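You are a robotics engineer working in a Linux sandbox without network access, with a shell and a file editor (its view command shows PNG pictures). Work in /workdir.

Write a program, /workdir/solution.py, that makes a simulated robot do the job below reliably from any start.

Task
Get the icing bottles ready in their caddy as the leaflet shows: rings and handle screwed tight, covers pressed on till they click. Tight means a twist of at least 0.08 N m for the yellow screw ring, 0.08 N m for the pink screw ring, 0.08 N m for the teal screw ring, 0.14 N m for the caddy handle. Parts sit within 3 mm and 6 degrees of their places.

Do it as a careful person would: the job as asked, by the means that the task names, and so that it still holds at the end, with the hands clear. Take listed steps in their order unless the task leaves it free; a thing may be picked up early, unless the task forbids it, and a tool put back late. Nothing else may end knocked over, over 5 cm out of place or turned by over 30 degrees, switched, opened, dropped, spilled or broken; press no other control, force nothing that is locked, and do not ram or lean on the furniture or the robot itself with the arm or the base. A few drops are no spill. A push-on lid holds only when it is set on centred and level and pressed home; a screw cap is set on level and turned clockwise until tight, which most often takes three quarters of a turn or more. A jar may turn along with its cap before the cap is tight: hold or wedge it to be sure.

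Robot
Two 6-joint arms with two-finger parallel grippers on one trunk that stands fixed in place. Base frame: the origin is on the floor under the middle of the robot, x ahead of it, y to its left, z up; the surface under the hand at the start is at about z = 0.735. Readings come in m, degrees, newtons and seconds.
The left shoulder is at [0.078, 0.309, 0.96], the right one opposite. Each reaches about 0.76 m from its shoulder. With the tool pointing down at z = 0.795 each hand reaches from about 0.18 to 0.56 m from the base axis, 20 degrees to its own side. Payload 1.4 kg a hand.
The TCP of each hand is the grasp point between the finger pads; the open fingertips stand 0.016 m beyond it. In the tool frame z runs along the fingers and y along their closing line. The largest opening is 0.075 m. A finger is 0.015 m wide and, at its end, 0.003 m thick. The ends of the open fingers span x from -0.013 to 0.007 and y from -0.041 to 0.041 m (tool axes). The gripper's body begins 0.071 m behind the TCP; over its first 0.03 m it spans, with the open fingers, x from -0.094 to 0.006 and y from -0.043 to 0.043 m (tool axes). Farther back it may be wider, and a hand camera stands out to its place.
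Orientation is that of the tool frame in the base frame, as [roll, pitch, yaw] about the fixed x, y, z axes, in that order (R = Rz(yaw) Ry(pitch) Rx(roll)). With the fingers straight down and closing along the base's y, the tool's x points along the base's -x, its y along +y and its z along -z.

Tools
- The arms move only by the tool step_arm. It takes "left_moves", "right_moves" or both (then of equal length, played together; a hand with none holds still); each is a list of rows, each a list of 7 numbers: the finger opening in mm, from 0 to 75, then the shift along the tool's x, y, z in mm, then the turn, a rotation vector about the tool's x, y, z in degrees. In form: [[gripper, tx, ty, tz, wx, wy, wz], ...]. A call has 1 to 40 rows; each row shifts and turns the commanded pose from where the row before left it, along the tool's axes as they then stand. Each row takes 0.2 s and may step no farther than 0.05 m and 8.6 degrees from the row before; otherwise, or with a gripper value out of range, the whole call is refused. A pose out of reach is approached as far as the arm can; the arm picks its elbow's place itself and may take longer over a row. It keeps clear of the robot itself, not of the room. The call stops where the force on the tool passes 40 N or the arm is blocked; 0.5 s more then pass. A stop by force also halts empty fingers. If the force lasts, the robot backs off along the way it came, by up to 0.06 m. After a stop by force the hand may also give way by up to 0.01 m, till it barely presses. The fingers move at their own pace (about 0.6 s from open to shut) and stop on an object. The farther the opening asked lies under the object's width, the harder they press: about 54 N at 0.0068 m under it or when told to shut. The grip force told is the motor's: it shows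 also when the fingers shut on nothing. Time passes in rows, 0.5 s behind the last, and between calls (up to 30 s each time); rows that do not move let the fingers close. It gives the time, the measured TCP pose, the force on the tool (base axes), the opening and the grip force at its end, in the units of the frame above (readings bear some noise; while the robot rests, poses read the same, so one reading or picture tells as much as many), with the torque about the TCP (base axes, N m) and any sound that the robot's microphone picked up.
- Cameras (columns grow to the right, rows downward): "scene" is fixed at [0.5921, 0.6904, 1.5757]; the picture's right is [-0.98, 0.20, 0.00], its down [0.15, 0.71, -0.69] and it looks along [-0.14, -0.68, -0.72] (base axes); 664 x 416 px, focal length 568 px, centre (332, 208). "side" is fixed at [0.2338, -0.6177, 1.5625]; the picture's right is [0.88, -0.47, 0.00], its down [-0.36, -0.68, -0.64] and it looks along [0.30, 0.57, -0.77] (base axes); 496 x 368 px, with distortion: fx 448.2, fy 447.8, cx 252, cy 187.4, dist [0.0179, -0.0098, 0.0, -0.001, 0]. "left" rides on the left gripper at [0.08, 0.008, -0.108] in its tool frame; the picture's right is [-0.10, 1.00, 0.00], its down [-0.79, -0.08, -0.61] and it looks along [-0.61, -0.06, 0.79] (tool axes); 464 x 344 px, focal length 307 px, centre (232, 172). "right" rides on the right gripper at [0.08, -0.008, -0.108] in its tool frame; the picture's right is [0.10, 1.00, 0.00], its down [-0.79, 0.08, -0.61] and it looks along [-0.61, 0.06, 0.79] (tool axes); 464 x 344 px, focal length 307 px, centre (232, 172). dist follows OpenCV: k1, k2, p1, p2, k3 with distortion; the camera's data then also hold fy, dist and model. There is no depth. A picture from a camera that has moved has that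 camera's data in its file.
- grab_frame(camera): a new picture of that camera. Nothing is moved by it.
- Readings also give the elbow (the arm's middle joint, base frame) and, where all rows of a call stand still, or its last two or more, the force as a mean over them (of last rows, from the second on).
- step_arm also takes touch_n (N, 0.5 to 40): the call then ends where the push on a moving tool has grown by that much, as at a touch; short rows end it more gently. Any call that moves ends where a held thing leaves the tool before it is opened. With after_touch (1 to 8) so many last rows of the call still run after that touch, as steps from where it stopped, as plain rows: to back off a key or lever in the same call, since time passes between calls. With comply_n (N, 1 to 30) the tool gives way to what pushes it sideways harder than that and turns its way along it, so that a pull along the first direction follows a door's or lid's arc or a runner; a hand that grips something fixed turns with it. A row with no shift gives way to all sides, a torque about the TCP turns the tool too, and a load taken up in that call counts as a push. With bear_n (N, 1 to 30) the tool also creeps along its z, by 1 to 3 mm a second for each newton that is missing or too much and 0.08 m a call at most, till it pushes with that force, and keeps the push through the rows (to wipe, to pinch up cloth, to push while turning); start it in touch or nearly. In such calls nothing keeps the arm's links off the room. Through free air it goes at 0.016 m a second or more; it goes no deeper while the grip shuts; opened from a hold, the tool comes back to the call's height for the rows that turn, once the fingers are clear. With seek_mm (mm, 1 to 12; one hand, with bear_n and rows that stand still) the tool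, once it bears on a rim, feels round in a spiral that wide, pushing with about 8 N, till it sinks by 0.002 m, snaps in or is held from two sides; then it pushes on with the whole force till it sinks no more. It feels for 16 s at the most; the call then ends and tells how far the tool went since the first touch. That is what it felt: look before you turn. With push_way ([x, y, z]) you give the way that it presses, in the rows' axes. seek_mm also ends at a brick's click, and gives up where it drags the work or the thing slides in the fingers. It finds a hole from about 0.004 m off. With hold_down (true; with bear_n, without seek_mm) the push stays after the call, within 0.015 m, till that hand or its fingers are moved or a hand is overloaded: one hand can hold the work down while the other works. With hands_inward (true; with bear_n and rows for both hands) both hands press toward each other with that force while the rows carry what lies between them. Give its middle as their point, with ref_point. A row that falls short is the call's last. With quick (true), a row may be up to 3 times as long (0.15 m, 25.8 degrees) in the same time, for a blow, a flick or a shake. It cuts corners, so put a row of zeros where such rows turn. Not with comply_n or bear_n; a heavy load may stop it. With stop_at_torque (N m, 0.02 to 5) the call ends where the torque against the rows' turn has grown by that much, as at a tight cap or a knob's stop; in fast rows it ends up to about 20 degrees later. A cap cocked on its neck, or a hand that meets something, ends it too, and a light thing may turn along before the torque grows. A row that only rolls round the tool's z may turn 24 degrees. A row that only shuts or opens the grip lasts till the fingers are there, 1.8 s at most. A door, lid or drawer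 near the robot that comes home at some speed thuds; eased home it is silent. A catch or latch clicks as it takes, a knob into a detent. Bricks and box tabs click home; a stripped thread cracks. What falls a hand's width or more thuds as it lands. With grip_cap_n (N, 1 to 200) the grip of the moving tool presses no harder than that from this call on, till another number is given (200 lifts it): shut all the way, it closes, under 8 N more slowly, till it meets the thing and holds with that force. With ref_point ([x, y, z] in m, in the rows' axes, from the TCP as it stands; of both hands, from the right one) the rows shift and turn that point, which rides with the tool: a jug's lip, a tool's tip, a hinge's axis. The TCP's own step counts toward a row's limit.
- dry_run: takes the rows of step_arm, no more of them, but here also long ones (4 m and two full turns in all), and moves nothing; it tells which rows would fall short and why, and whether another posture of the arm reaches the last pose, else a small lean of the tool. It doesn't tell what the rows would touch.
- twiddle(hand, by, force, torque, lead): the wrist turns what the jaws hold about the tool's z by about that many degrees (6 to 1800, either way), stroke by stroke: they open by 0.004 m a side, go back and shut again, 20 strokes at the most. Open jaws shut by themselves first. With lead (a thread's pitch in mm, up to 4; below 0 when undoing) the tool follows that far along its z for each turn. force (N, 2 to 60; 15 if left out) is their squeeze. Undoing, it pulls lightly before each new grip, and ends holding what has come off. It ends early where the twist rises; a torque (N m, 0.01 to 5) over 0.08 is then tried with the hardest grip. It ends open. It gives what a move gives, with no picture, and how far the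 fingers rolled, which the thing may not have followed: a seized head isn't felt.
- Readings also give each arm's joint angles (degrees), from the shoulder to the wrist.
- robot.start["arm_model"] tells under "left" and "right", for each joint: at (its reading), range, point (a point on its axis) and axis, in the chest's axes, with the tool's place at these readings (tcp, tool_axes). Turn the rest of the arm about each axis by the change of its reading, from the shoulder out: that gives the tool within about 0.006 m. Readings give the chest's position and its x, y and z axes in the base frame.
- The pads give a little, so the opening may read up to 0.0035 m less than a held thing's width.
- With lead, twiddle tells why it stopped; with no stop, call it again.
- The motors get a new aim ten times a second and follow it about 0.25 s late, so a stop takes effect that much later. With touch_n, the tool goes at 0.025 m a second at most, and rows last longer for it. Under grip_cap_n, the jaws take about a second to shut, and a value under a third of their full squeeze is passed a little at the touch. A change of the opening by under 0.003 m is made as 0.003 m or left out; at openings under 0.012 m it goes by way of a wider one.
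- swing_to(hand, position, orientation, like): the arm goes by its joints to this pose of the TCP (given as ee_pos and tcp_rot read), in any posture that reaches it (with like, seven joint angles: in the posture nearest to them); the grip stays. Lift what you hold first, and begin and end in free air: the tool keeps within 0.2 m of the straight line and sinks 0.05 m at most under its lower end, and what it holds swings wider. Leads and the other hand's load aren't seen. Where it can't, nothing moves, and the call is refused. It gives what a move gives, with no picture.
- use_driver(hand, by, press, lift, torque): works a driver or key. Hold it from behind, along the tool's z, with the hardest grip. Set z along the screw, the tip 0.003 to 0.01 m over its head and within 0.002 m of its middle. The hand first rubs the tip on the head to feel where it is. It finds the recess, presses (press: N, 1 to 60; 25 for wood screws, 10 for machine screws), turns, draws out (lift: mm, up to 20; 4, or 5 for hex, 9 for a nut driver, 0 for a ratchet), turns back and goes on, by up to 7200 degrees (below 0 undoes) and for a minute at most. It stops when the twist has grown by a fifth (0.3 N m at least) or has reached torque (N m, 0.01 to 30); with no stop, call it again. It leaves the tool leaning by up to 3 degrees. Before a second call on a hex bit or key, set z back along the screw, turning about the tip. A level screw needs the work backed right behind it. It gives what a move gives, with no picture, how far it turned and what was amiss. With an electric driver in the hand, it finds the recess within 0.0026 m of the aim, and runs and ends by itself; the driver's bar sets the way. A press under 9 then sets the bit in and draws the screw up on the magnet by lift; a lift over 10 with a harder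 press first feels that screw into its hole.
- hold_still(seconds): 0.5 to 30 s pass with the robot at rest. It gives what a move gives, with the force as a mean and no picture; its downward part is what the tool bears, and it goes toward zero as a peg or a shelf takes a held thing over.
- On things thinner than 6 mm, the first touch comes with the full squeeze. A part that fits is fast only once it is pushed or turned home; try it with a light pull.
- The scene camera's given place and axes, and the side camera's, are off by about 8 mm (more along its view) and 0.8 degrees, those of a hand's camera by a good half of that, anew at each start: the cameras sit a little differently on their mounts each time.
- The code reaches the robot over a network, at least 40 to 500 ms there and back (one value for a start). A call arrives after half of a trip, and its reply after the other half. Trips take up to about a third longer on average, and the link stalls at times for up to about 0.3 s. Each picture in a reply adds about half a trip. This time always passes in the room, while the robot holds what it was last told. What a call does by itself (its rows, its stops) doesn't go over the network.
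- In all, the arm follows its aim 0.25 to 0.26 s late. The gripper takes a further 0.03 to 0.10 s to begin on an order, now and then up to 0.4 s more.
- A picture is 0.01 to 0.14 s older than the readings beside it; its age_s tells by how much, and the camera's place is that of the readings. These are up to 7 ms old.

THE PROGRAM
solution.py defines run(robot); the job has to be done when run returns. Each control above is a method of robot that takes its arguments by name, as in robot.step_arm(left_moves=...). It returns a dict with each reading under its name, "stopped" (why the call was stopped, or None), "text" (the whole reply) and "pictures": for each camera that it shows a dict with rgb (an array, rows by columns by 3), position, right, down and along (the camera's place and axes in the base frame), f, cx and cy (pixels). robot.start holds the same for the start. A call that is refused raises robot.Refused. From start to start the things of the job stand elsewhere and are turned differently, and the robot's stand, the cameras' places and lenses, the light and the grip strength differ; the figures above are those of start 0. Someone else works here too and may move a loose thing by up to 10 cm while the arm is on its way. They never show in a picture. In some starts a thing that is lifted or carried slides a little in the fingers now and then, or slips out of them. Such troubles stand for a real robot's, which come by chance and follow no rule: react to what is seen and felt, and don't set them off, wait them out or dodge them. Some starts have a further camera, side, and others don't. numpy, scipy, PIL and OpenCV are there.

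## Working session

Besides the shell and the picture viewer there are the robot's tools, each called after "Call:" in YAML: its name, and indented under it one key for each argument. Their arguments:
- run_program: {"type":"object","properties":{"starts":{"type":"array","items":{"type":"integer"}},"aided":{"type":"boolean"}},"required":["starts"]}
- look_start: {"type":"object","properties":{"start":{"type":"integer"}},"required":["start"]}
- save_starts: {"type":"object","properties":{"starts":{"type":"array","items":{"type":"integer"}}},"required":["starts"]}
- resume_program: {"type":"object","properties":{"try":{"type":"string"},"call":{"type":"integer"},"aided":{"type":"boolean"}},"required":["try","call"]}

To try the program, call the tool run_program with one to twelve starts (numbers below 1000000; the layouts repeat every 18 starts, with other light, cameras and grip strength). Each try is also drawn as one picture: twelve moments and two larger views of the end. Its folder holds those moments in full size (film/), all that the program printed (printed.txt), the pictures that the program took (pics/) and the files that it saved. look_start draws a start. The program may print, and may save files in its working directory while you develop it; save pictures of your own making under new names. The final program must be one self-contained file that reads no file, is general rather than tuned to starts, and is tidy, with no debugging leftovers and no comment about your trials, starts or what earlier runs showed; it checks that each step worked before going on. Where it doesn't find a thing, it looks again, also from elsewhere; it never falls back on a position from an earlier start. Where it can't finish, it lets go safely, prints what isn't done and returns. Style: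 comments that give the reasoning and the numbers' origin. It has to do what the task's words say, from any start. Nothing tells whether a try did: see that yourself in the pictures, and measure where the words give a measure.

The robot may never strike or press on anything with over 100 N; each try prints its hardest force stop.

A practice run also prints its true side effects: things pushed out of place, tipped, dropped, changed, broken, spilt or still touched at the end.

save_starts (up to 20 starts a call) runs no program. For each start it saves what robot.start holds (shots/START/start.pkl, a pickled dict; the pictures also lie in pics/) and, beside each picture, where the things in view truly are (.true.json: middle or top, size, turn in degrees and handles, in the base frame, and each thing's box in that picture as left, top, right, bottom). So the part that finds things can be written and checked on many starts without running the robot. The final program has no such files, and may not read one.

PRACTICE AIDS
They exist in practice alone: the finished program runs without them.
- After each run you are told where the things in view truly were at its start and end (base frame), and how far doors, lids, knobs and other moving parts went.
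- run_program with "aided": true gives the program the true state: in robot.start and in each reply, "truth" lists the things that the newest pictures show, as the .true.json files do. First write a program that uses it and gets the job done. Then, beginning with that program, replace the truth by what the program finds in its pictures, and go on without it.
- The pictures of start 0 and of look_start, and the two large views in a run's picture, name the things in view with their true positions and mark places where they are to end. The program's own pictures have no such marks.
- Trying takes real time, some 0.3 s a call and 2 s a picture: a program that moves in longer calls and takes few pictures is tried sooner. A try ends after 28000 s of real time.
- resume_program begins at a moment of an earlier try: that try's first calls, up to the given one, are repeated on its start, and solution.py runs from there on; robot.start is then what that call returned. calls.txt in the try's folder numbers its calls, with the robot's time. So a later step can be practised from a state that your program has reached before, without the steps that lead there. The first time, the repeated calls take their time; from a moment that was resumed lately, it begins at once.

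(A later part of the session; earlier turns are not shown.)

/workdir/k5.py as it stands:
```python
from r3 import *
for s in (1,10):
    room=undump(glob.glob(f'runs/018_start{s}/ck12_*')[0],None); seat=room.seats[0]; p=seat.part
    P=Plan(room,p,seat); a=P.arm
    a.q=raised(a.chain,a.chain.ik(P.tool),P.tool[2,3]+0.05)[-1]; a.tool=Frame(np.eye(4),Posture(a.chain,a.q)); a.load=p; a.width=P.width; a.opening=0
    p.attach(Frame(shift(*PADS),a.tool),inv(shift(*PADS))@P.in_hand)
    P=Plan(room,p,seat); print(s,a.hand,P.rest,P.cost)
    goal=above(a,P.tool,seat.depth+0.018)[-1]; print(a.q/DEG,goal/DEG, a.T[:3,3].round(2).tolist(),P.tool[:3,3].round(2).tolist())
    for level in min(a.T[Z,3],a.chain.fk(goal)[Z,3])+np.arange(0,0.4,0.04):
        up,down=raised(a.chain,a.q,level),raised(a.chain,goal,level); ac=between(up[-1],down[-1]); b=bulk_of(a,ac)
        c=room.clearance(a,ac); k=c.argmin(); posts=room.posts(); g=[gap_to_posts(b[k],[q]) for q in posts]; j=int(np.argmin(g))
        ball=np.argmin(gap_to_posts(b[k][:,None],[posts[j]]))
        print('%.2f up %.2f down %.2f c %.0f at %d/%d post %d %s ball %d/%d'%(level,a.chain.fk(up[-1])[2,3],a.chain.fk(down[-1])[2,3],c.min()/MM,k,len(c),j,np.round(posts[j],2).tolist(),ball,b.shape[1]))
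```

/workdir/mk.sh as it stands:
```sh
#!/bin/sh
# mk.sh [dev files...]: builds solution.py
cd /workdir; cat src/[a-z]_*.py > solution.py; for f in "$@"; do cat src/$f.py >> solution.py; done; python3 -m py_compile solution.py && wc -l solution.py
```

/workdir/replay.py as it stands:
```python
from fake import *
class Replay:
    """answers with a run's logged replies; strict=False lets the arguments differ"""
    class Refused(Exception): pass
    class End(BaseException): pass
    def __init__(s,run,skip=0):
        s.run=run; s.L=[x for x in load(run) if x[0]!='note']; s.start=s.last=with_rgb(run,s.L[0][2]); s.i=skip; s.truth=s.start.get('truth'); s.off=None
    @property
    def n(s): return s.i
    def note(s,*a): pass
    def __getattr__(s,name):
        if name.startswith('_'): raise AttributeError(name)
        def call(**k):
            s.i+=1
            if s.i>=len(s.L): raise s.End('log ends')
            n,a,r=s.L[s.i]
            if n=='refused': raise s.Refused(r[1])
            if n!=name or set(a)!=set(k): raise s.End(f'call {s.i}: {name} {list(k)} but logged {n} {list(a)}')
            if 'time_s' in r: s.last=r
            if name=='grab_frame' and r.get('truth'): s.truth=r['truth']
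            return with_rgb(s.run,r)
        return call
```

```bash
cd /workdir && cat src/b_vis.py
```

```text
# ---------------------------------------------------------------- shapes, frames and fitting them to pictures

class Piece:
    """A bit of a part (corners in mm): a convex solid, a flat rim that faces one way, or an open line.

    look tells what lies inside its outline: "any", "dark" (darker than outside), a colour, or None if it only hides.
    """

    def __init__(self, corners, look, facing=None, line=False):
        self.corners, self.look, self.facing, self.line = np.asarray(corners, float) * MM, look, facing, line
        self.middle = self.corners.mean(0)
        self.radius = norm(self.corners - self.middle).max()
        solid = facing is None and not line
        self.planes = np.unique(ConvexHull(self.corners).equations.round(5), axis=0) if solid else None


def lathe(profile, n=32, at=(0, 0)):
    angles = np.arange(n) * 2 * math.pi / n
    return [(at[0] + r * math.cos(a), at[1] + r * math.sin(a), z) for r, z in profile for a in angles]


def octagons(profile, at=(0, 0)):
    return [(at[0] + sx * a, at[1] + sy * b, z) for half, cut, z in profile for sx in (-1, 1) for sy in (-1, 1)
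            for a, b in ((half, half - cut), (half - cut, half))]


def twists_of(T):
    R = T[:3, :3]
    return np.block([[R, np.cross(T[:3, 3], R.T).T], [np.zeros((3, 3)), R]])


class Frame:
    """A pose relative to a parent, and how far it may be off."""

    def __init__(self, local, parent=None, shape=(), mm=0, deg=0):
        self.local, self.parent, self.shape = local, parent, shape
        self.expect(mm, deg)

    def expect(self, mm=0, deg=0):
        """Let fits move the frame by about so much, along and about its own axes, from where it is now."""
        self.prior = self.local
        self.sigma = np.r_[np.broadcast_to(mm, 3) * MM, np.broadcast_to(deg, 3) * DEG]

    @property
    def T(self):
        return self.local if self.parent is None else self.parent.T @ self.local

    def unknowns(self):
        """What can move this frame, each with the motion (shift at the origin, turn) that its six numbers give."""
        return (self.parent.unknowns() if self.parent else []) + ([(self, twists_of(self.T))] if self.sigma.any() else [])

    def offset(self):
        return step_of(inv(self.prior) @ self.local)

    def correct(self, step):
        self.local = self.local @ nudge(step)


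@contextmanager
def held_fast(frames):
    """Keep fits from moving these frames for a while."""
    saved = [(frame, frame.sigma) for frame in frames]
    for frame, _ in saved:
        frame.sigma = np.zeros(6)
    try:
        yield
    finally:
        for frame, sigma in saved:
            frame.sigma = sigma


class Rider:
    """A frame as it rode on its parent at one moment; all riders of a frame share its relative pose."""

    def __init__(self, frame, parent):
        self.frame, self.parent, self.shape = frame, parent, frame.shape

    @property
    def T(self):
        return self.parent.T @ self.frame.local

    def unknowns(self):
        return self.parent.unknowns() + ([(self.frame, twists_of(self.T))] if self.frame.sigma.any() else [])


class TrueChain(Chain):
    """An arm as it truly stands: each joint is some degrees off its reading, by an amount that fits can find.

    Pictures of known places show the tool's position to be read rightly in one posture, with the hand pointing down
    ahead of the shoulder, whatever these amounts are. So they come with a shift of the whole arm that cancels them there.
    """

    def __init__(self, side):
        super().__init__(side)
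        self.plain, self.sigma = Chain(side), np.zeros(6)
        self.tcp = self.tcp + (0, 0, 2.7 * MM)
        self.stand = self.base @ nudge([1.3 * MM, 0, -1.6 * MM, -0.12 * DEG * side, -0.87 * DEG, 0])
        self.gauge = shift(0.393, -0.291 * side, 0.97) @ TOOL_DOWN
        self.gauge_q = self.plain.ik(self.gauge)
        self.correct(np.zeros(6))

    def offset(self):
        return self.zero

    def correct(self, step):
        self.zero = self.zero + step
        error = self.plain.fk(self.gauge_q + self.zero)[:3, 3] - self.gauge[:3, 3]
        self.base = shift(*-error) @ self.stand
        self.base_shift = -self.plain.jacobian(self.gauge_q, self.gauge[:3, 3]) * np.repeat([1, 0], 3)[:, None]


class Posture:
    """The tool's pose at given joint angles; it can be a frame's parent."""

    def __init__(self, chain, q):
        self.chain, self.q, self.zero = chain, q, None

    @property
    def T(self):
        if self.zero is not self.chain.zero:
            self.zero, self.tool = self.chain.zero, self.chain.fk(self.q)
        return self.tool

    def unknowns(self):
        return [(self.chain, self.chain.twists(self.q) + self.chain.base_shift)] if self.chain.sigma.any() else []


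# Colours are told by a = ln(red/green), b = ln(green/blue), by how red a wood is (a - 0.71 b) and by ln(brightness), once
# the picture is balanced so that the table reads TABLE_COLOUR. The ranges enclose pixels sampled from each material.
TABLE_COLOUR = np.array([200.0, 165.0, 115.0])
ANY = (-9, 9)
COLOURS = {
    "table": ((0.06, 0.3), (0.235, 0.5), (-0.15, -0.005), (4.6, 9)),
    "brown": ((0.15, 0.45), (0.16, 0.5), (0, 0.2), (3.4, 5.35)),
    "yellow": ((-0.05, 0.32), (0.6, 9), ANY, (4, 9)),
    "pink": ((0.28, 9), (-0.2, 0.19), (0.2, 9), (4.3, 9)),
    "teal": ((-9, -0.25), (-0.02, 0.4), ANY, (3.6, 9)),
    "blue": ((-9, -0.12), (-0.6, -0.06), ANY, (3.4, 9)),
    "white": ((-0.08, 0.11), (-0.08, 0.19), ANY, (4.75, 9)),
    "grey": ((-0.1, 0.2), (-0.12, 0.255), ANY, (4.1, 9)),
}


def ramp(value, low, high):
    return np.clip((value - low) / (high - low), 0, 1)


def tones(rgb):
    red, green, blue = np.moveaxis(np.log(rgb + 8), -1, 0)
    return red - green, green - blue, red - 1.71 * green + 0.71 * blue, np.maximum(np.maximum(red, green), blue)


def likeness(tone, look):
    like = 1.0
    for value, (low, high), soft in zip(tone, COLOURS[look], (0.03, 0.03, 0.02, 0.12)):
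        like = like * ramp(np.minimum(value - low, high - value), -soft, soft)
    return like


def white_balance(pictures):
    """The gains that give the table, the commonest bright orange in the pictures, its known hue."""
    rgb = np.vstack([pic.rgb[::4, ::4].reshape(-1, 3) for pic in pictures]).astype(np.float32)
    a, b, _, bright = tones(rgb)
    wood = (np.abs(a - 0.18) < 0.13) & (np.abs(b - 0.35) < 0.14) & (bright > 5.05) & (rgb.max(1) < 250)
    gain = TABLE_COLOUR / np.median(rgb[wood], 0) if wood.sum() > 500 else np.ones(3)
    return gain / gain.mean()


class Picture:
    def __init__(self, data, frame, hiders=(), gain=(1, 1, 1)):
        self.frame, self.hiders, self.gain, self.maps = frame, list(hiders), np.float32(gain), {}
        self.f = data["f"]
        self.centre = np.array([data["cx"], data["cy"]]) - 0.5
        self.rgb = cv2.GaussianBlur(np.asarray(data["rgb"], np.uint8), (0, 0), 0.6)
        self.size = np.array(self.rgb.shape[1::-1])

    def map(self, look):
        """For each pixel, 0 to 255: how much it is of a colour, an "edge", or a dark "spot"."""
        if look not in self.maps:
            rgb = self.rgb * self.gain
            shade = np.log(rgb.mean(2) + 25)
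            if look == "edge":
                like = ramp(np.hypot(*np.gradient(cv2.GaussianBlur(shade, (0, 0), 1.0))), 0.015, 0.09)
            elif look == "spot":
                like = ramp(cv2.morphologyEx(shade, cv2.MORPH_BLACKHAT, np.ones((11, 11))), 0.12, 0.36)
            else:
                like = likeness(tones(cv2.GaussianBlur(rgb, (0, 0), 0.6)), look)
            self.maps[look] = (255 * like).astype(np.uint8)
        return self.maps[look]

    @property
    def eye(self):
        return self.frame.T[:3, 3]

    def project(self, points):
        Q = apply(inv(self.frame.T), points)
        return Q[..., :2] / np.maximum(Q[..., 2:], MM) * self.f + self.centre, Q[..., 2]

    def ray(self, uv):
        xy = (np.asarray(uv, float) - self.centre) / self.f
        return np.concatenate([xy, np.ones(xy.shape[:-1] + (1,))], -1) @ self.frame.T[:3, :3].T

    def on_level(self, uv, z):
        way = self.ray(uv)
        return self.eye + way * ((z - self.eye[Z]) / way[..., Z:])

    def sample(self, uv):
        return pick(self.rgb, uv) * self.gain


def pick(image, uv):
    """The image's values at any array of places. OpenCV takes them in rows of limited length."""
    flat = uv.reshape(-1, 2).astype(np.float32)
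    rows = np.pad(flat, ((0, -len(flat) % 256 or 256), (0, 0))).reshape(-1, 256, 2)
    values = cv2.remap(image, rows, None, cv2.INTER_LINEAR, borderMode=cv2.BORDER_REPLICATE)
    return values.reshape((-1,) + image.shape[2:])[:len(flat)].reshape(uv.shape[:-1] + image.shape[2:]).astype(np.float32)


def hidden_by(piece, eyes, points, grow):
    """Which of the sight lines from the eyes to the points (in the piece's frame) pass through the piece."""
    eyes, length = np.broadcast_to(eyes, points.shape), norm(points - eyes)
    way = (points - eyes) / length[:, None]
    along = np.clip((way * (piece.middle - eyes)).sum(1), 0, length)
    near = norm(eyes + way * along[:, None] - piece.middle) < piece.radius + grow
    hidden = np.zeros(len(points), bool)
    if near.any():
        normals = piece.planes[:, :3].T
        slope = way[near] @ normals
        cut = (grow - eyes[near] @ normals - piece.planes[:, 3]) / np.where(np.abs(slope) < 1e-9, 1e-9, slope)
        enter = np.where(slope < 0, cut, 0).max(1).clip(0)
        leave = np.where(slope >= 0, cut, np.inf).min(1)
        hidden[near] = enter < np.minimum(leave, length[near] - MM - 3 * max(grow, 0))
    return hidden


def unhidden(eyes, points, bodies, grow):
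    """Which sight lines pass all the bodies with some room to spare."""
    eyes, clear = np.broadcast_to(eyes, points.shape), np.ones(len(points), bool)
    for body in bodies:
        into = inv(body.T)
        for piece in body.shape:
            if piece.planes is not None and clear.any():
                clear[clear] = ~hidden_by(piece, apply(into, eyes[clear]), apply(into, points[clear]), grow)
    return clear


def in_sight(pic, points, others):
    """Which points lie in the picture with none of the other bodies before them."""
    uv, depth = pic.project(points)
    keep = (depth > 0.01) & (uv > 3).all(1) & (uv < pic.size - 4).all(1)
    keep[keep] = unhidden(pic.eye, points[keep], others, 1.2 * MM)
    return keep


def outline(pic, body, others=(), spacing=2.0):
    """Visible outline points of a body in its own frame, their outward normals in the picture, their piece numbers."""
    T = body.T
    eye = apply(inv(T), pic.eye)
    P, N, K = [np.zeros((0, 3))], [np.zeros((0, 2))], [np.zeros(0, int)]
    for k, piece in enumerate(body.shape):
        # Lines are the edges of a hand as its own camera sees them.
        if (piece.look is None or piece.line != (body in pic.hiders)
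                or piece.facing is not None and unit(eye - piece.middle) @ piece.facing < 0.15):
            continue
        uv, depth = pic.project(apply(T, piece.corners))
        if depth.min() < 0.01 or (uv.max(0) < 0).any() or (uv.min(0) > pic.size).any():
            continue
        if piece.line:
            a = np.arange(len(uv) - 1)
            b = a + 1
        else:
            a = cv2.convexHull(uv.astype(np.float32), returnPoints=False).ravel()
            b = np.roll(a, -1)
        edge = uv[b] - uv[a]
        length = norm(edge) + 1e-9
        run = np.r_[0, np.cumsum(length)]
        s = np.arange(spacing / 2, run[-1], max(spacing, run[-1] / 160))
        i = np.searchsorted(run, s) - 1
        t = ((s - run[i]) / length[i])[:, None]
        t = t * depth[a[i], None] / (t * depth[a[i], None] + (1 - t) * depth[b[i], None])
        points = piece.corners[a[i]] * (1 - t) + piece.corners[b[i]] * t
        seen = np.ones(len(s), bool)
        # A rim lies in its body's surface, so it is tested a little above that.
        probe = points if piece.facing is None else points + piece.facing * 1.5 * MM
        for own in body.shape:
            if own is not piece and own.planes is not None and not piece.line:
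                seen &= ~hidden_by(own, eye, probe, -0.1 * MM)
        P.append(points[seen])
        N.append((np.column_stack([edge[i, 1], -edge[i, 0]]) / length[i, None])[seen])
        K.append(np.full(seen.sum(), k))
    P, N, K = np.vstack(P), np.vstack(N), np.concatenate(K)
    keep = in_sight(pic, apply(T, P), [other for other in list(others) + pic.hiders if other is not body])
    return P[keep], N[keep], K[keep]


def edges_near(pic, body, uv, N, K, reach):
    """Along each outline normal, in half pixels: where the picture has edges, and how much each is like the part's."""
    s = np.arange(-reach - 2.5, reach + 2.6, 0.5)
    line = uv[:, None] + N[:, None] * s[None, :, None]
    across = np.column_stack([N[:, 1], -N[:, 0]])[:, None]
    colour = sum(pic.sample(line + across * k) for k in (-1, 0, 1)) / 3
    change = (colour[:, 2:] - colour[:, :-2])[:, 4:-4]
    slope = norm(change)
    contrast = slope / (colour.mean(2)[:, 5:-5] + 40)
    # Wood grain and noise stay under a contrast of about 0.07.
    weight = contrast ** 2 / (contrast ** 2 + 0.07 ** 2) * (0.7 + 0.5 * np.minimum(contrast, 0.6))
    looks = np.array([piece.look for piece in body.shape])[K]
    for look in set(looks):
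        rows = looks == look
        if look == "dark":
            weight[rows] *= change[rows].sum(2) > 0
        elif look != "any":
            like = likeness(tones(colour[rows]), look)
            weight[rows] *= 0.1 + 0.9 * np.clip(like[:, :-10] - 0.8 * like[:, 10:], 0, 1)
    before, here, after = slope[:, :-2], slope[:, 1:-1], slope[:, 2:]
    fraction = np.clip(0.5 * (before - after) / np.minimum(before - 2 * here + after, -1e-9), -1, 1)
    return s[6:-6] + 0.5 * fraction, ((here >= before) & (here > after)) * weight[:, 1:-1]


def fit(pairs, others=(), reaches=(10, 6, 3, 2)):
    """Move all uncertain frames until each (picture, body) outline lies on the picture's edges.

    Edges are looked for within each reach (pixels) in turn. Returns for each pair how well each point is borne out, 0 to 1.
    """
    index = {}
    for pic, body in pairs:
        for unknown, _ in pic.frame.unknowns() + body.unknowns():
            index.setdefault(unknown, 6 * len(index))
    sigma = np.concatenate([np.zeros(0)] + [unknown.sigma for unknown in index])
    support = [np.zeros(0)] * len(pairs)
    for reach in reaches:
        seen = []
        for i, (pic, body) in enumerate(pairs):
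            P, N, K = outline(pic, body, others)
            support[i] = np.zeros(0)
            if len(P) >= 3:
                uv = pic.project(apply(body.T, P))[0]
                seen.append((i, P, N, uv) + edges_near(pic, body, uv, N, K, reach + 1))
        for width in np.maximum(reach * np.array([0.6, 0.4, 0.3]), 0.6):
            H, pulls = np.eye(len(sigma)), np.zeros(len(sigma))
            for i, P, N, first_uv, at, score in seen:
                pic, body = pairs[i]
                points = apply(body.T, P)
                uv, depth = pic.project(points)
                miss = at - ((uv - first_uv) * N).sum(1)[:, None]
                like = score / (1 + (miss / width) ** 2) ** 2
                best = np.arange(len(like)), like.argmax(1)
                support[i] = like[best]
                rate = np.column_stack([N, -(N * (uv - pic.centre)).sum(1) / pic.f]) * (pic.f / depth)[:, None]
                rate = rate @ pic.frame.T[:3, :3].T
                rate = np.hstack([rate, np.cross(points, rate)])
                moves = np.zeros((6, len(sigma)))
                for sign, frame in ((1, body), (-1, pic.frame)):
                    for unknown, twists in frame.unknowns():
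                        moves[:, index[unknown]:index[unknown] + 6] += sign * twists
                moves *= sigma
                # Neighbouring points share their errors, so four of them count as one.
                weight = support[i] / (4 * max(0.6, width / 2) ** 2)
                H += moves.T @ (rate.T @ (rate * weight[:, None])) @ moves
                pulls += moves.T @ (rate.T @ (weight * miss[best]))
            if index:
                off = np.concatenate([unknown.offset() for unknown in index]) / np.where(sigma > 0, sigma, np.inf)
                step = np.linalg.solve(H, pulls - off) * sigma
                for unknown, k in index.items():
                    unknown.correct(step[k:k + 6])
    return support
```

```bash
cd /workdir && ./mk.sh spy go && cat r2.py | head -40 && python3 k5.py 2>&1 | cut -c1-200
```

```text
2255 solution.py
from replay import *
G=lib('spy','go'); globals().update({k:v for k,v in G.items() if not k.startswith('__') and k not in('load','runs')})
NAMES={'bottle caddy':'caddy','piping nozzle':'nozzle','nozzle cover':'cover','caddy handle':'handle','nozzle brush':'brush'}
def tname(t): return NAMES.get(t['name'],t['name'].replace(' icing','').replace(' screw',''))
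def topview(room,s=2):
    im=cv2.resize(np.dstack([(room.free_table>0)*120+np.minimum(room.free_table*1500,100)]*3).astype('uint8'),None,fx=s,fy=s,interpolation=cv2.INTER_NEAREST)
    px=lambda x,y:(int((y-WORK_AREA[0,1])/CELL*s),int((x-WORK_AREA[0,0])/CELL*s))
    for posts,c in((room.fixtures,(255,0,0)),([p for q in room.parts for p in q.posts],(0,0,255))):
        for p in posts: cv2.line(im,px(*p[:2]),px(*p[2:4]),c,max(1,int(2*p[4]/CELL*s)))
    return np.ascontiguousarray(im[::-1,::-1])
if __name__=='__main__':
  ims=[]
  for run in runs(11):
    if not os.path.exists(f'runs/{run}/survey.pkl'): continue
    room,pics=undump(f'runs/{run}/survey.pkl'); tr=load(run)[0][2]['truth']
    print(run[9:],' '.join('%s%.1f'%(p.kind[0],min([norm(p.middle[:2]-t['centre'][:2])/MM for t in tr if tname(t)==p.name] or [-1])) for p in room.parts))
    map_table(room,pics); ims.append(topview(room))
  mont(ims[:6],2,'tmp/p.png')
1 right None 3.0405199774515714
[  68.2   71.4   35.2   61.2   98.6 -101.7] [ 34.0  17.1 128.0 -39.7  64.6  -7.3] [0.34, 0.21, 0.81] [0.43, 0.03, 0.92]
0.81 up 0.81 down 0.95 c -25 at 38/53 post 14 [0.49, 0.04, 0.49, 0.04, 0.03, 0.82] ball 86/102
0.85 up 0.85 down 0.95 c -23 at 42/57 post 14 [0.49, 0.04, 0.49, 0.04, 0.03, 0.82] ball 86/102
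0.89 up 0.89 down 0.95 c -24 at 43/59 post 14 [0.49, 0.04, 0.49, 0.04, 0.03, 0.82] ball 86/102
0.93 up 0.93 down 0.95 c -24 at 44/62 post 14 [0.49, 0.04, 0.49, 0.04, 0.03, 0.82] ball 86/102
0.97 up 0.97 down 0.97 c -17 at 35/60 post 26 [0.49, 0.04, 0.49, 0.04, 0.02, 0.84] ball 86/102
1.01 up 1.01 down 1.01 c -0 at 0/55 post 1 [0.0, -0.05, 0.0, 0.05, 0.1, 2.0] ball 0/102
1.05 up 1.05 down 1.05 c -5 at 0/51 post 1 [0.0, -0.05, 0.0, 0.05, 0.1, 2.0] ball 1/102
1.09 up 1.06 down 1.09 c -7 at 0/48 post 1 [0.0, -0.05, 0.0, 0.05, 0.1, 2.0] ball 2/102
1.13 up 1.06 down 1.13 c -8 at 0/48 post 1 [0.0, -0.05, 0.0, 0.05, 0.1, 2.0] ball 2/102
1.17 up 1.06 down 1.17 c -9 at 0/48 post 1 [0.0, -0.05, 0.0, 0.05, 0.1, 2.0] ball 2/102
10 left None 2.4596269029414786
[ 65.2  64.1  52.5  74.0 111.2 -34.1] [ 38.3  18.4 116.7 -19.6 119.8  10.1] [0.32, -0.05, 0.81] [0.5, 0.05, 0.92]
0.81 up 0.81 down 0.95 c -24 at 32/49 post 12 [0.51, 0.05, 0.51, 0.05, 0.09, 0.76] ball 86/102
0.85 up 0.85 down 0.95 c -13 at 32/53 post 12 [0.51, 0.05, 0.51, 0.05, 0.09, 0.76] ball 86/102
0.89 up 0.89 down 0.95 c -5 at 35/53 post 12 [0.51, 0.05, 0.51, 0.05, 0.09, 0.76] ball 86/102
0.93 up 0.93 down 0.95 c 2 at 38/53 post 12 [0.51, 0.05, 0.51, 0.05, 0.09, 0.76] ball 86/102
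0.97 up 0.96 down 0.97 c 3 at 44/50 post 17 [0.48, 0.09, 0.48, 0.09, 0.03, 0.82] ball 86/102
1.01 up 0.96 down 1.01 c 6 at 0/46 post 1 [0.0, -0.05, 0.0, 0.05, 0.1, 2.0] ball 1/102
1.05 up 0.96 down 1.05 c 7 at 0/41 post 1 [0.0, -0.05, 0.0, 0.05, 0.1, 2.0] ball 1/102
1.09 up 0.96 down 1.09 c 7 at 0/37 post 1 [0.0, -0.05, 0.0, 0.05, 0.1, 2.0] ball 1/102
1.13 up 0.96 down 1.13 c 7 at 0/32 post 1 [0.0, -0.05, 0.0, 0.05, 0.1, 2.0] ball 1/102
1.17 up 0.96 down 1.17 c 7 at 0/27 post 1 [0.0, -0.05, 0.0, 0.05, 0.1, 2.0] ball 1/102
```

```bash
cd /workdir && cat src/e_parts.py src/f_find.py src/g_survey.py
```

```text
# ---------------------------------------------------------------- the parts

# Sizes (mm) come from outlines fitted to close pictures. Each part's z runs along its axis, from the face it sits on.
# The leaflet's view from above gives the pockets' colours, with the brush's hole toward -y.
POCKETS = {"pink": (0, 52), "yellow": (-45.03, -26), "teal": (45.03, -26)}
BRUSH_HOLE = (0, -68)
# The caddy is a disc on 3 mm feet; its pockets are 22 mm deep.
CADDY_TOP, POCKET_FLOOR = 30, 8


def shape_of(kind, colour):
    if kind == "caddy":
        return ([Piece(lathe([(94, 3), (94, CADDY_TOP)], 72), "brown"),
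                 Piece(lathe([(6.4, CADDY_TOP - 0.3)], 20, BRUSH_HOLE), "dark", UP),
                 Piece(lathe([(3.7, CADDY_TOP), (3.7, 41), (3, 42)], 12), "any")]
                + [Piece(octagons([(22.8, 3.3, CADDY_TOP - 0.3)], at), "any", UP) for at in POCKETS.values()])
    if kind == "bottle":
        return [Piece(octagons([(21, 4.5, 0), (21.9, 4.5, 1), (21.9, 4.5, 73.5), (19.5, 5, 77.5), (14, 4, 81)]), colour),
                Piece(lathe([(11.9, 81), (11.9, 93.8)], 24), "white"), Piece(lathe([(7.6, 92.5), (7.3, 99), (6.4, 102)], 20), "any")]
    if kind == "nozzle":
        return [Piece(lathe([(10.85, 0), (10.85, 0.8)], 24), "any"), Piece(lathe([(9.1, 0.3), (9, 14), (5.95, 24.5), (2.4, 33.7)], 24), "any")]
    if kind == "ring":
        return [Piece(lathe([(16.2, 0), (16.2, 15.5), (15.6, 16)], 28), colour), Piece(lathe([(9.45, 16)], 20), "any", UP),
                Piece(lathe([(13, 0)], 20), "any", -UP)]
    if kind == "cover":
        return [Piece(lathe([(12.15, 0), (12.15, 13.6), (8.6, 29.4), (6.5, 31)], 24), "white"), Piece(lathe([(10, 0)], 20), "dark", -UP)]
    if kind == "handle":
        return [Piece(lathe([(7.95, 0), (7.95, 19.5), (5.95, 24)], 16), "any"), Piece(lathe([(5.95, 5), (5.95, 150)], 16), "any"),
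                Piece(lathe([(9.6, 138.6), (14.9, 143.4), (14.9, 157), (10.7, 163)], 20), "brown")]
    return [Piece(lathe([(5.8, 0), (5.8, 67.4)], 16), "blue"), Piece(lathe([(5.7, 66.5), (5.7, 87.5)], 16), "any"),
            Piece(lathe([(4.8, 86.5), (5.6, 95), (3.2, 105), (1, 110.5)], 16), "any")]


def lying(height, tilt):
    return shift(0, 0, height * MM) @ turn(Y, tilt * DEG)


# The ways each kind can rest on the table, the usual one first, with the turn about the vertical after which it looks the same.
STANDING = np.eye(4)
RESTS = {
    "caddy": [(STANDING, 360)],
    "bottle": [(STANDING, 90), (lying(22, 90), 360)],
    "nozzle": [(STANDING, 0), (lying(10.7, 98.5), 360)],
    "ring": [(STANDING, 0), (lying(16, 180), 0), (lying(16.2, 90), 360)],
    "cover": [(lying(12.06, 97), 360), (STANDING, 0)],
    "handle": [(lying(7.95, 87.2), 360)],
    "brush": [(shift(0, 0, 5 * MM), 0), (lying(5.8, 90), 360)],
}


def marks_of(kind, colour):
    """Points on a part and what a picture shows there. The first group's patch of colour is what betrays the part."""
    marks = {
        "caddy": [("brown", lathe([(88, CADDY_TOP), (88, 7)], 10)), ("edge", lathe([(6.4, CADDY_TOP)], 6, BRUSH_HOLE)),
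                  ("edge", [(x + a, y + b, CADDY_TOP) for x, y in POCKETS.values() for s in (-22.8, 22.8) for t in (-14, 0, 14)
                            for a, b in ((s, t), (t, s))])],
        "bottle": [(colour, octagons([(19.5, 4, 3), (19.5, 4, 70)])), ("white", lathe([(9, 90)], 4))],
        "nozzle": [("grey", lathe([(10, 0.8)], 10)), ("spot", [(0, 0, 33.5)])],
        "ring": [(colour, lathe([(14, 2), (14, 14)], 8))],
        "cover": [("white", lathe([(9.8, 4), (9.8, 13), (6, 28)], 6))],
        "handle": [("brown", lathe([(11.5, 143), (11.5, 157)], 6)), ("grey", lathe([(3, z) for z in range(4, 135, 16)], 2))],
        "brush": [("blue", lathe([(3, 36), (3, 50), (3, 63)], 4)), ("grey", lathe([(2, 75), (2, 95)], 3))],
    }[kind]
    return [(look, np.array(points, float) * MM) for look, points in marks]


# What each kind weighs (N), from how far it pulls the arm down.
WEIGHTS = {"bottle": 2.0, "handle": 0.8}


class Part(Frame):
    """One thing of the job. Its parent is a spot on the table, the tool that holds it or the part it sits on."""

    def __init__(self, kind, colour=None):
        super().__init__(np.eye(4), None, shape_of(kind, colour))
        self.kind, self.colour, self.marks = kind, colour, marks_of(kind, colour)
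        self.name, self.weight, self.rest = f"{colour} {kind}" if colour else kind, WEIGHTS.get(kind, 0), None
        self.fresh = False
        # Each solid piece as a cylinder about the axis: its lower end, upper end and radius.
        self.spans = np.array([(piece.corners[:, Z].min(), piece.corners[:, Z].max(), norm(piece.corners[:, :2]).max())
                               for piece in self.shape if piece.planes is not None])
        self.length, self.width = self.spans[:, 1].max(), 2 * self.spans[:, 2].max()
        self.balls = np.array([(0, 0, z, radius) for low, high, radius in self.spans
                               for z in np.linspace(low, high, 2 * math.ceil((high - low) / radius / 2) + 1)[1::2]])

    @property
    def middle(self):
        return apply(self.T, UP * self.length / 2)

    @property
    def posts(self):
        T, posts = self.T, []
        for low, high, radius in self.spans:
            a, b = apply(T, UP * low), apply(T, UP * high)
            inset = (b - a) * min(0.5, radius / (high - low) / 2)
            posts.append((*(a + inset)[:2], *(b - inset)[:2], radius, max(a[Z], b[Z]) + radius * norm(T[:2, Z])))
        return posts

    def attach(self, parent, local, mm=0, deg=0):
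        self.parent, self.local, self.rest = parent, local, None
        self.shape = [piece for piece in self.shape if piece.look]
        self.expect(mm, deg)

    def shade(self):
        """Near the hand white turns grey or black and shiny blue turns grey, so from now on any edge counts."""
        for piece in self.shape:
            piece.look = "any" if piece.look in ("white", "blue") else piece.look

    def lay(self, spot, rest, mm=4.0):
        """Let it rest at a spot on the table, where fits may slide it and, unless it is round, turn it."""
        local, period = RESTS[self.kind][rest]
        self.attach(Frame(spot, mm=(mm, mm, 0.3), deg=(0, 0, 2 * mm * (period > 0))), local)
        self.rest = rest
        if self.kind == "brush" and rest == 0:
            # The brush's stand hides its lowest 31 mm.
            self.shape.append(Piece(lathe([(18, -5), (18, 31)], 8), None))
        return self


# ---------------------------------------------------------------- finding parts in pictures

WORK_AREA = np.array([(0.12, -0.62), (0.86, 0.62)])


def shows(pic, look, uv):
    return pick(pic.map(look), uv) / 255 * ((uv > 0) & (uv < pic.size - 1)).all(-1)


def marks_seen(pic, part, poses):
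    """For each of many poses, 0 to 1: how well the picture bears out the part's marks."""
    return np.mean([shows(pic, look, pic.project(apply(poses, points))[0]).mean(1) for look, points in part.marks], 0)


def patches(pic, part, rest):
    """Places on the table where a patch in the picture has the colour and about the size of the part."""
    look, points = part.marks[0]
    points = apply(RESTS[part.kind][rest][0], points)
    size = norm(points[:, None] - points).max()
    mask = cv2.morphologyEx((pic.map(look) > 128).astype(np.uint8), cv2.MORPH_CLOSE, np.ones((3, 3)))
    _, _, stats, centres = cv2.connectedComponentsWithStats(mask)
    places = pic.on_level(centres, TABLE_Z + points[:, Z].mean())
    depth = pic.project(places)[1]
    span = stats[:, 2:4].max(1) * depth / pic.f / size
    good = ((stats[:, 4] >= 5) & (depth < 0.65) & (span > 0.35) & (span < 2.2)
            & (places[:, :2] > WORK_AREA[0]).all(1) & (places[:, :2] < WORK_AREA[1]).all(1))
    return places[good][in_sight(pic, places[good], pic.hiders)]


def guesses(pictures, part, rest, place):
    """The few spots near a place where the part's marks fit best, each turned in a clearly different way."""
    local, period = RESTS[part.kind][rest]
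    points = apply(local, part.marks[0][1])
    centre = points.mean(0)
    far = max(norm((apply(local, marks) - centre)[:, :2]).max() for _, marks in part.marks)
    steps = np.linspace(-1, 1, 11) * (0.006 + 0.15 * norm(points - centre).max())
    x, y, yaw = grid(place[X] + steps, place[Y] + steps, np.arange(0, period * DEG + 1e-6, min(15 * DEG, 0.005 / far)))
    spots = shift(x, y, TABLE_Z) @ turn(Z, yaw) @ shift(*-centre[:2])
    score = np.mean([marks_seen(pic, part, spots @ local) for pic in pictures], 0)
    enough, period = max(0.35, score.max() - 0.12), max(period, 1) * DEG
    for _ in range(4):
        best = score.argmax()
        if score[best] >= enough:
            yield spots[best]
        score = score * (np.abs(wrap(yaw - yaw[best], period)) > period / 9)


def proof(pic, part, support, others):
    """0 to 1: how well a picture agrees with the part's outline and colours, and shows the table round it."""
    P, N, _ = outline(pic, part, others)
    if len(P) < 16:
        return 0.0
    uv, depth = pic.project(apply(part.T, P))
    beyond = uv + N * np.maximum(4, 4 * MM * pic.f / depth)[:, None]
    bare = in_sight(pic, pic.on_level(beyond, TABLE_Z), [part] + list(others) + pic.hiders)
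    ground = shows(pic, "table", beyond) + (part.kind == "brush") * shows(pic, "brown", beyond)
    around = (ground[bare].sum() + 1) / (bare.sum() + 2)
    return (support.mean() * marks_seen(pic, part, part.T[None])[0]) ** 0.5 * around


def candidates(pictures, kind, colour, others, rests=(0,)):
    """Every distinct thing in the pictures that might be such a part, as (proof, part), the best first."""
    found, probe = [], Part(kind, colour)
    for rest in rests:
        seen = [(pic, place) for pic in pictures for place in patches(pic, probe, rest)
                if not any(covers(other, place) for other in others)]
        seen.sort(key=lambda entry: norm(entry[0].eye - entry[1]))
        while seen:
            same = [norm(place - seen[0][1]) < 0.012 + 0.1 * probe.width for _, place in seen]
            group = [entry for entry, near in zip(seen, same) if near][:3]
            seen = [entry for entry, near in zip(seen, same) if not near]
            for spot in guesses([pic for pic, _ in group], probe, rest, np.mean([place for _, place in group], 0)):
                part = Part(kind, colour).lay(spot, rest)
                fit([(pic, part) for pic, _ in group], others, (6, 3))
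                views = [pic for pic in pictures if in_sight(pic, apply(part.T, part.marks[0][1]), pic.hiders).mean() > 0.5]
                pairs = [(pic, part) for pic in sorted(views, key=lambda pic: norm(pic.eye - part.middle))[:4]]
                proofs = [proof(pic, part, support, others) for (pic, _), support in zip(pairs, fit(pairs, others, (3,)))]
                found.append((np.mean(sorted(proofs)[-2:] or 0), part))
    distinct = []
    for score, part in sorted(found, key=lambda entry: -entry[0]):
        if all(norm(part.middle - old.middle) > 0.018 for _, old in distinct):
            distinct.append((score, part))
    return distinct


def covers(part, place):
    """Whether a place lies within the part's footprint."""
    return gap_to_posts(np.array([[place[X], place[Y], TABLE_Z, 0]]), part.posts) < 0


# ---------------------------------------------------------------- getting to know the robot and the table

# How far the joints' zeros differ from their readings (deg), judged from fits at many starts of the robot.
JOINT_ERRORS = np.radians([0.6, 0.5, 0.9, 1.8, 1.5, 2.5])
KIT = ([("bottle", colour, 1) for colour in POCKETS] + [("brush", None, 1), ("handle", None, 1)]
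       + [("ring", colour, 1) for colour in POCKETS] + [("cover", None, 3), ("nozzle", None, 3)])
# The least proof that counts as having found a part. Right finds mostly score twice this.
ENOUGH = {"caddy": 0.3, "bottle": 0.2, "brush": 0.17, "handle": 0.25, "ring": 0.33, "cover": 0.33, "nozzle": 0.3}
CELL = 4 * MM


def cells_in(low, high, spacing):
    return np.column_stack(grid(np.arange(low[X], high[X], spacing), np.arange(low[Y], high[Y], spacing), TABLE_Z))


def in_order(arm, postures):
    """The postures, each time the one nearest to where the arm is."""
    postures = list(postures)
    while postures:
        yield postures.pop(int(np.argmin([np.abs(q - arm.q).max() for q in postures])))


def covering_views(room, cells, count, used=()):
    """For each free arm, postures whose pictures together show the cells well, each from several places and none as in used."""
    x, y, z, heading, lean = grid(np.arange(0.2, 0.6, 0.05), np.arange(-0.5, 0.51, 0.06), (0.95, 0.99, 1.04),
                                  np.arange(-75, 76, 25) * DEG, np.arange(-40, 21, 15) * DEG)
    options, cameras = [], []
    free = [arm for arm in room.arms if not arm.load]
    for arm in free:
        q = arm.chain.ik(shift(x, y, z) @ leaning(heading, lean))
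        q = q[joint_room(q) > 5 * DEG]
        q = q[room.clearance(arm, q) > room.margin]
        options += [(arm, posture) for posture in q]
        cameras.append(arm.chain.fk(q) @ arm.camera.local)
    cameras = np.vstack(cameras)
    eyes, Q = cameras[:, :3, 3], apply(inv(cameras), cells)
    u, v = np.moveaxis(Q[..., :2] / np.maximum(Q[..., 2:], MM) * 307, -1, 0)
    # Shut fingers hide a wedge that begins 40 pixels above the picture's middle.
    worth = (np.abs(u) < 210) & (np.abs(v) < 150) & (np.abs(u) > 0.66 * (v + 65))
    worth = worth * ramp(-norm(Q), -0.55, -0.3) * ramp((eyes[:, Z:] - TABLE_Z) / norm(Q), 0.4, 0.7)
    need, fresh, chosen = np.ones(len(cells)), np.ones(len(eyes)), []
    for eye in used:
        fresh *= 0.5 + 0.5 * ramp(norm(eyes - eye), 0.02, 0.08)
    for _ in range(count):
        best = (worth @ need ** 2 * fresh).argmax()
        need *= 1 - 0.5 * worth[best]
        fresh *= 0.4 + 0.6 * ramp(norm(eyes - eyes[best]), 0.02, 0.1)
        chosen.append(options[best])
    return {arm: [q for owner, q in chosen if owner is arm] for arm in free}


def look_over(room, cells, count, used=(), finger_pictures=None):
    """Pictures that show the cells. With finger_pictures, a few with the fingers apart are added to that list."""
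    pictures = []
    for arm, postures in covering_views(room, cells, count, used).items():
        openings = [] if finger_pictures is None else [60 * MM, 12 * MM, 28 * MM, 44 * MM, FULL_OPENING]
        for q in in_order(arm, postures):
            room.travel(arm, q)
            if openings:
                arm.set_fingers(openings.pop())
                finger_pictures.append((arm.snap(), arm.tool))
            if arm.opening > 0:
                arm.set_fingers(0)
            pictures.append(arm.snap())
    return pictures


def look_round(room, arm, target):
    """Seven pictures of a place from postures that differ as much as they can in every joint."""
    q, eyes = room.views(arm, target, 100, np.arange(0.24, 0.45, 0.03))
    distance = norm(eyes - target)
    zenith = np.arccos((eyes - target)[:, Z] / distance)
    chosen = []
    for _ in range(7):
        novelty = np.min([np.abs(q - old).sum(1) for old in chosen], 0) if chosen else -2 * zenith
        chosen.append(q[(3 * distance - 0.7 * novelty + 4 * np.maximum(zenith - 55 * DEG, 0)).argmin()])
    pictures = []
    for posture in in_order(arm, chosen):
        room.travel(arm, posture)
        pictures.append(arm.snap())
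    return pictures


def caddy_in(pictures):
    """The caddy as the one picture that shows it best has it, or None."""
    found = [entry for pic in pictures for entry in candidates([pic], "caddy", None, [])[:1]]
    score, caddy = max(found, key=lambda entry: entry[0], default=(0, None))
    return caddy if score > ENOUGH["caddy"] else None


def adjust(room, pairs, others, reaches):
    """Fit the arms' and cameras' errors together with the parts' places."""
    for arm in room.arms:
        arm.chain.sigma = JOINT_ERRORS
        arm.camera.expect(2, 0.4)
    support = fit(pairs + room.finger_pairs, others, reaches)
    for arm in room.arms:
        arm.chain.sigma = np.zeros(6)
        arm.camera.expect()
    return support[:len(pairs)]


def calibrate(room, pictures):
    """Find the caddy, and from it how each arm's joints are off. Returns the caddy and its pictures."""
    for _ in range(3):
        caddy = caddy_in(pictures[::-1][:30])
        target = caddy.middle if caddy else np.array([0.5, 0, TABLE_Z])
        views = [pic for arm in room.arms for pic in look_round(room, arm, target)]
        caddy, pictures = caddy_in(views), pictures + views
        if caddy:
            caddy.parent.expect((30, 30, 0.3), (0, 0, 8))
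            support = adjust(room, [(pic, caddy) for pic in views], (), (40, 30, 20, 14, 10, 6, 6, 3, 2))
            if np.median([s.mean() if len(s) else 0 for s in support]) > 0.3:
                caddy.parent.expect((4, 4, 0.3), (0, 0, 3))
                return caddy, views
    raise Trouble("the caddy was not found")


def best_views(pictures, part, others, count):
    seen = [pic for pic in pictures if in_sight(pic, part.middle[None], pic.hiders + [p for p in others if p is not part])[0]]
    return sorted(seen, key=lambda pic: norm(pic.eye - part.middle))[:count]


def find_kit(pictures, caddy):
    """The parts that the pictures show, and the names of those they don't."""
    parts, missing = [caddy], []
    for kind, colour, count in KIT:
        # Things of another kit lie farther off, so of two likely finds the one nearer to the caddy is preferred.
        found = [(score - max(0, norm(part.middle - caddy.middle) - 0.42), part)
                 for score, part in candidates(pictures, kind, colour, parts)]
        found = [part for score, part in sorted(found, key=lambda entry: -entry[0]) if score > ENOUGH[kind]][:count]
        parts += found
        missing += [Part(kind, colour).name] * (count - len(found))
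    return parts, missing


def map_table(room, pictures):
    """Note where the table is free, and put posts where something stands that is no part of the job."""
    cells = cells_in(*WORK_AREA, CELL)
    shape = len(set(cells[:, X])), len(set(cells[:, Y]))
    bare = np.zeros(len(cells))
    for pic in pictures:
        uv, depth = pic.project(cells)
        bare = np.maximum(bare, shows(pic, "table", uv) * (depth > 0.1) * (depth < 0.7))
    posts = [post for part in room.parts if part.kind != "brush" for post in part.posts]
    under_parts = gap_to_posts(np.column_stack([cells, 0 * bare])[:, None], posts) < 10 * MM
    free = cv2.morphologyEx(((bare > 0.6) | under_parts).reshape(shape).astype(np.uint8), cv2.MORPH_CLOSE, np.ones((3, 3)))
    _, labels, stats, _ = cv2.connectedComponentsWithStats(cv2.morphologyEx(free, cv2.MORPH_OPEN, np.ones((5, 5))))
    free = (labels == 1 + stats[1:, 4].argmax()).astype(np.uint8)
    room.free_table = CELL * cv2.distanceTransform(np.pad(free, 1), cv2.DIST_L2, 5)[1:-1, 1:-1]
    table = cv2.fillConvexPoly(0 * free, cv2.convexHull(cv2.findNonZero(np.uint8(room.free_table > 0.025))), 1)
    clutter = cv2.morphologyEx(cv2.dilate(table, np.ones((5, 5))) * (1 - free), cv2.MORPH_OPEN, np.ones((3, 3)))
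    room.fixtures = []
    for contour in cv2.findContours(clutter, cv2.RETR_EXTERNAL, cv2.CHAIN_APPROX_SIMPLE)[0]:
        corners = WORK_AREA[0] + CELL * cv2.boxPoints(cv2.minAreaRect(contour))[:, ::-1]
        short, long = sorted(corners[[1, 3]] - corners[0], key=norm)
        middle, half = corners.mean(0), (long - unit(long) * norm(short) * 0.8) / 2
        # The leaflets lie behind the far wall. Of the rest the brush's stand is the tallest near the parts, at 36 mm.
        if middle[X] < 0.72:
            room.fixtures.append((*(middle - half), *(middle + half), norm(short) / 2 + CELL / 2, TABLE_Z + 0.038))


def survey(room):
    """Calibrate, find every part and map the table."""
    cells, room.finger_pairs = cells_in((0.2, -0.5), (0.79, 0.51), 0.03), []
    pictures = look_over(room, cells, 18, finger_pictures=room.finger_pairs)
    for arm in room.arms:
        own = [pic for pic in pictures if pic.frame.frame is arm.camera]
        arm.gain = white_balance(own)
        for pic in own:
            pic.gain = np.float32(arm.gain)
    fit(room.finger_pairs, reaches=(30, 20, 12, 8, 5, 3, 2))
    caddy, views = calibrate(room, pictures)
    pictures += views
    for attempt in range(3):
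        if attempt:
            pictures += look_over(room, cells, 10, [pic.eye for pic in pictures])
        with held_fast(pic.frame.parent for pic in pictures):
            room.parts, missing = find_kit(pictures, caddy)
        if not missing:
            break
    pairs = [(pic, part) for part in room.parts for pic in best_views(pictures, part, room.parts, 14 if part is caddy else 5)]
    adjust(room, pairs, room.parts, (4, 3, 2))
    map_table(room, pictures)
    room.margin = 25 * MM
    return missing
```

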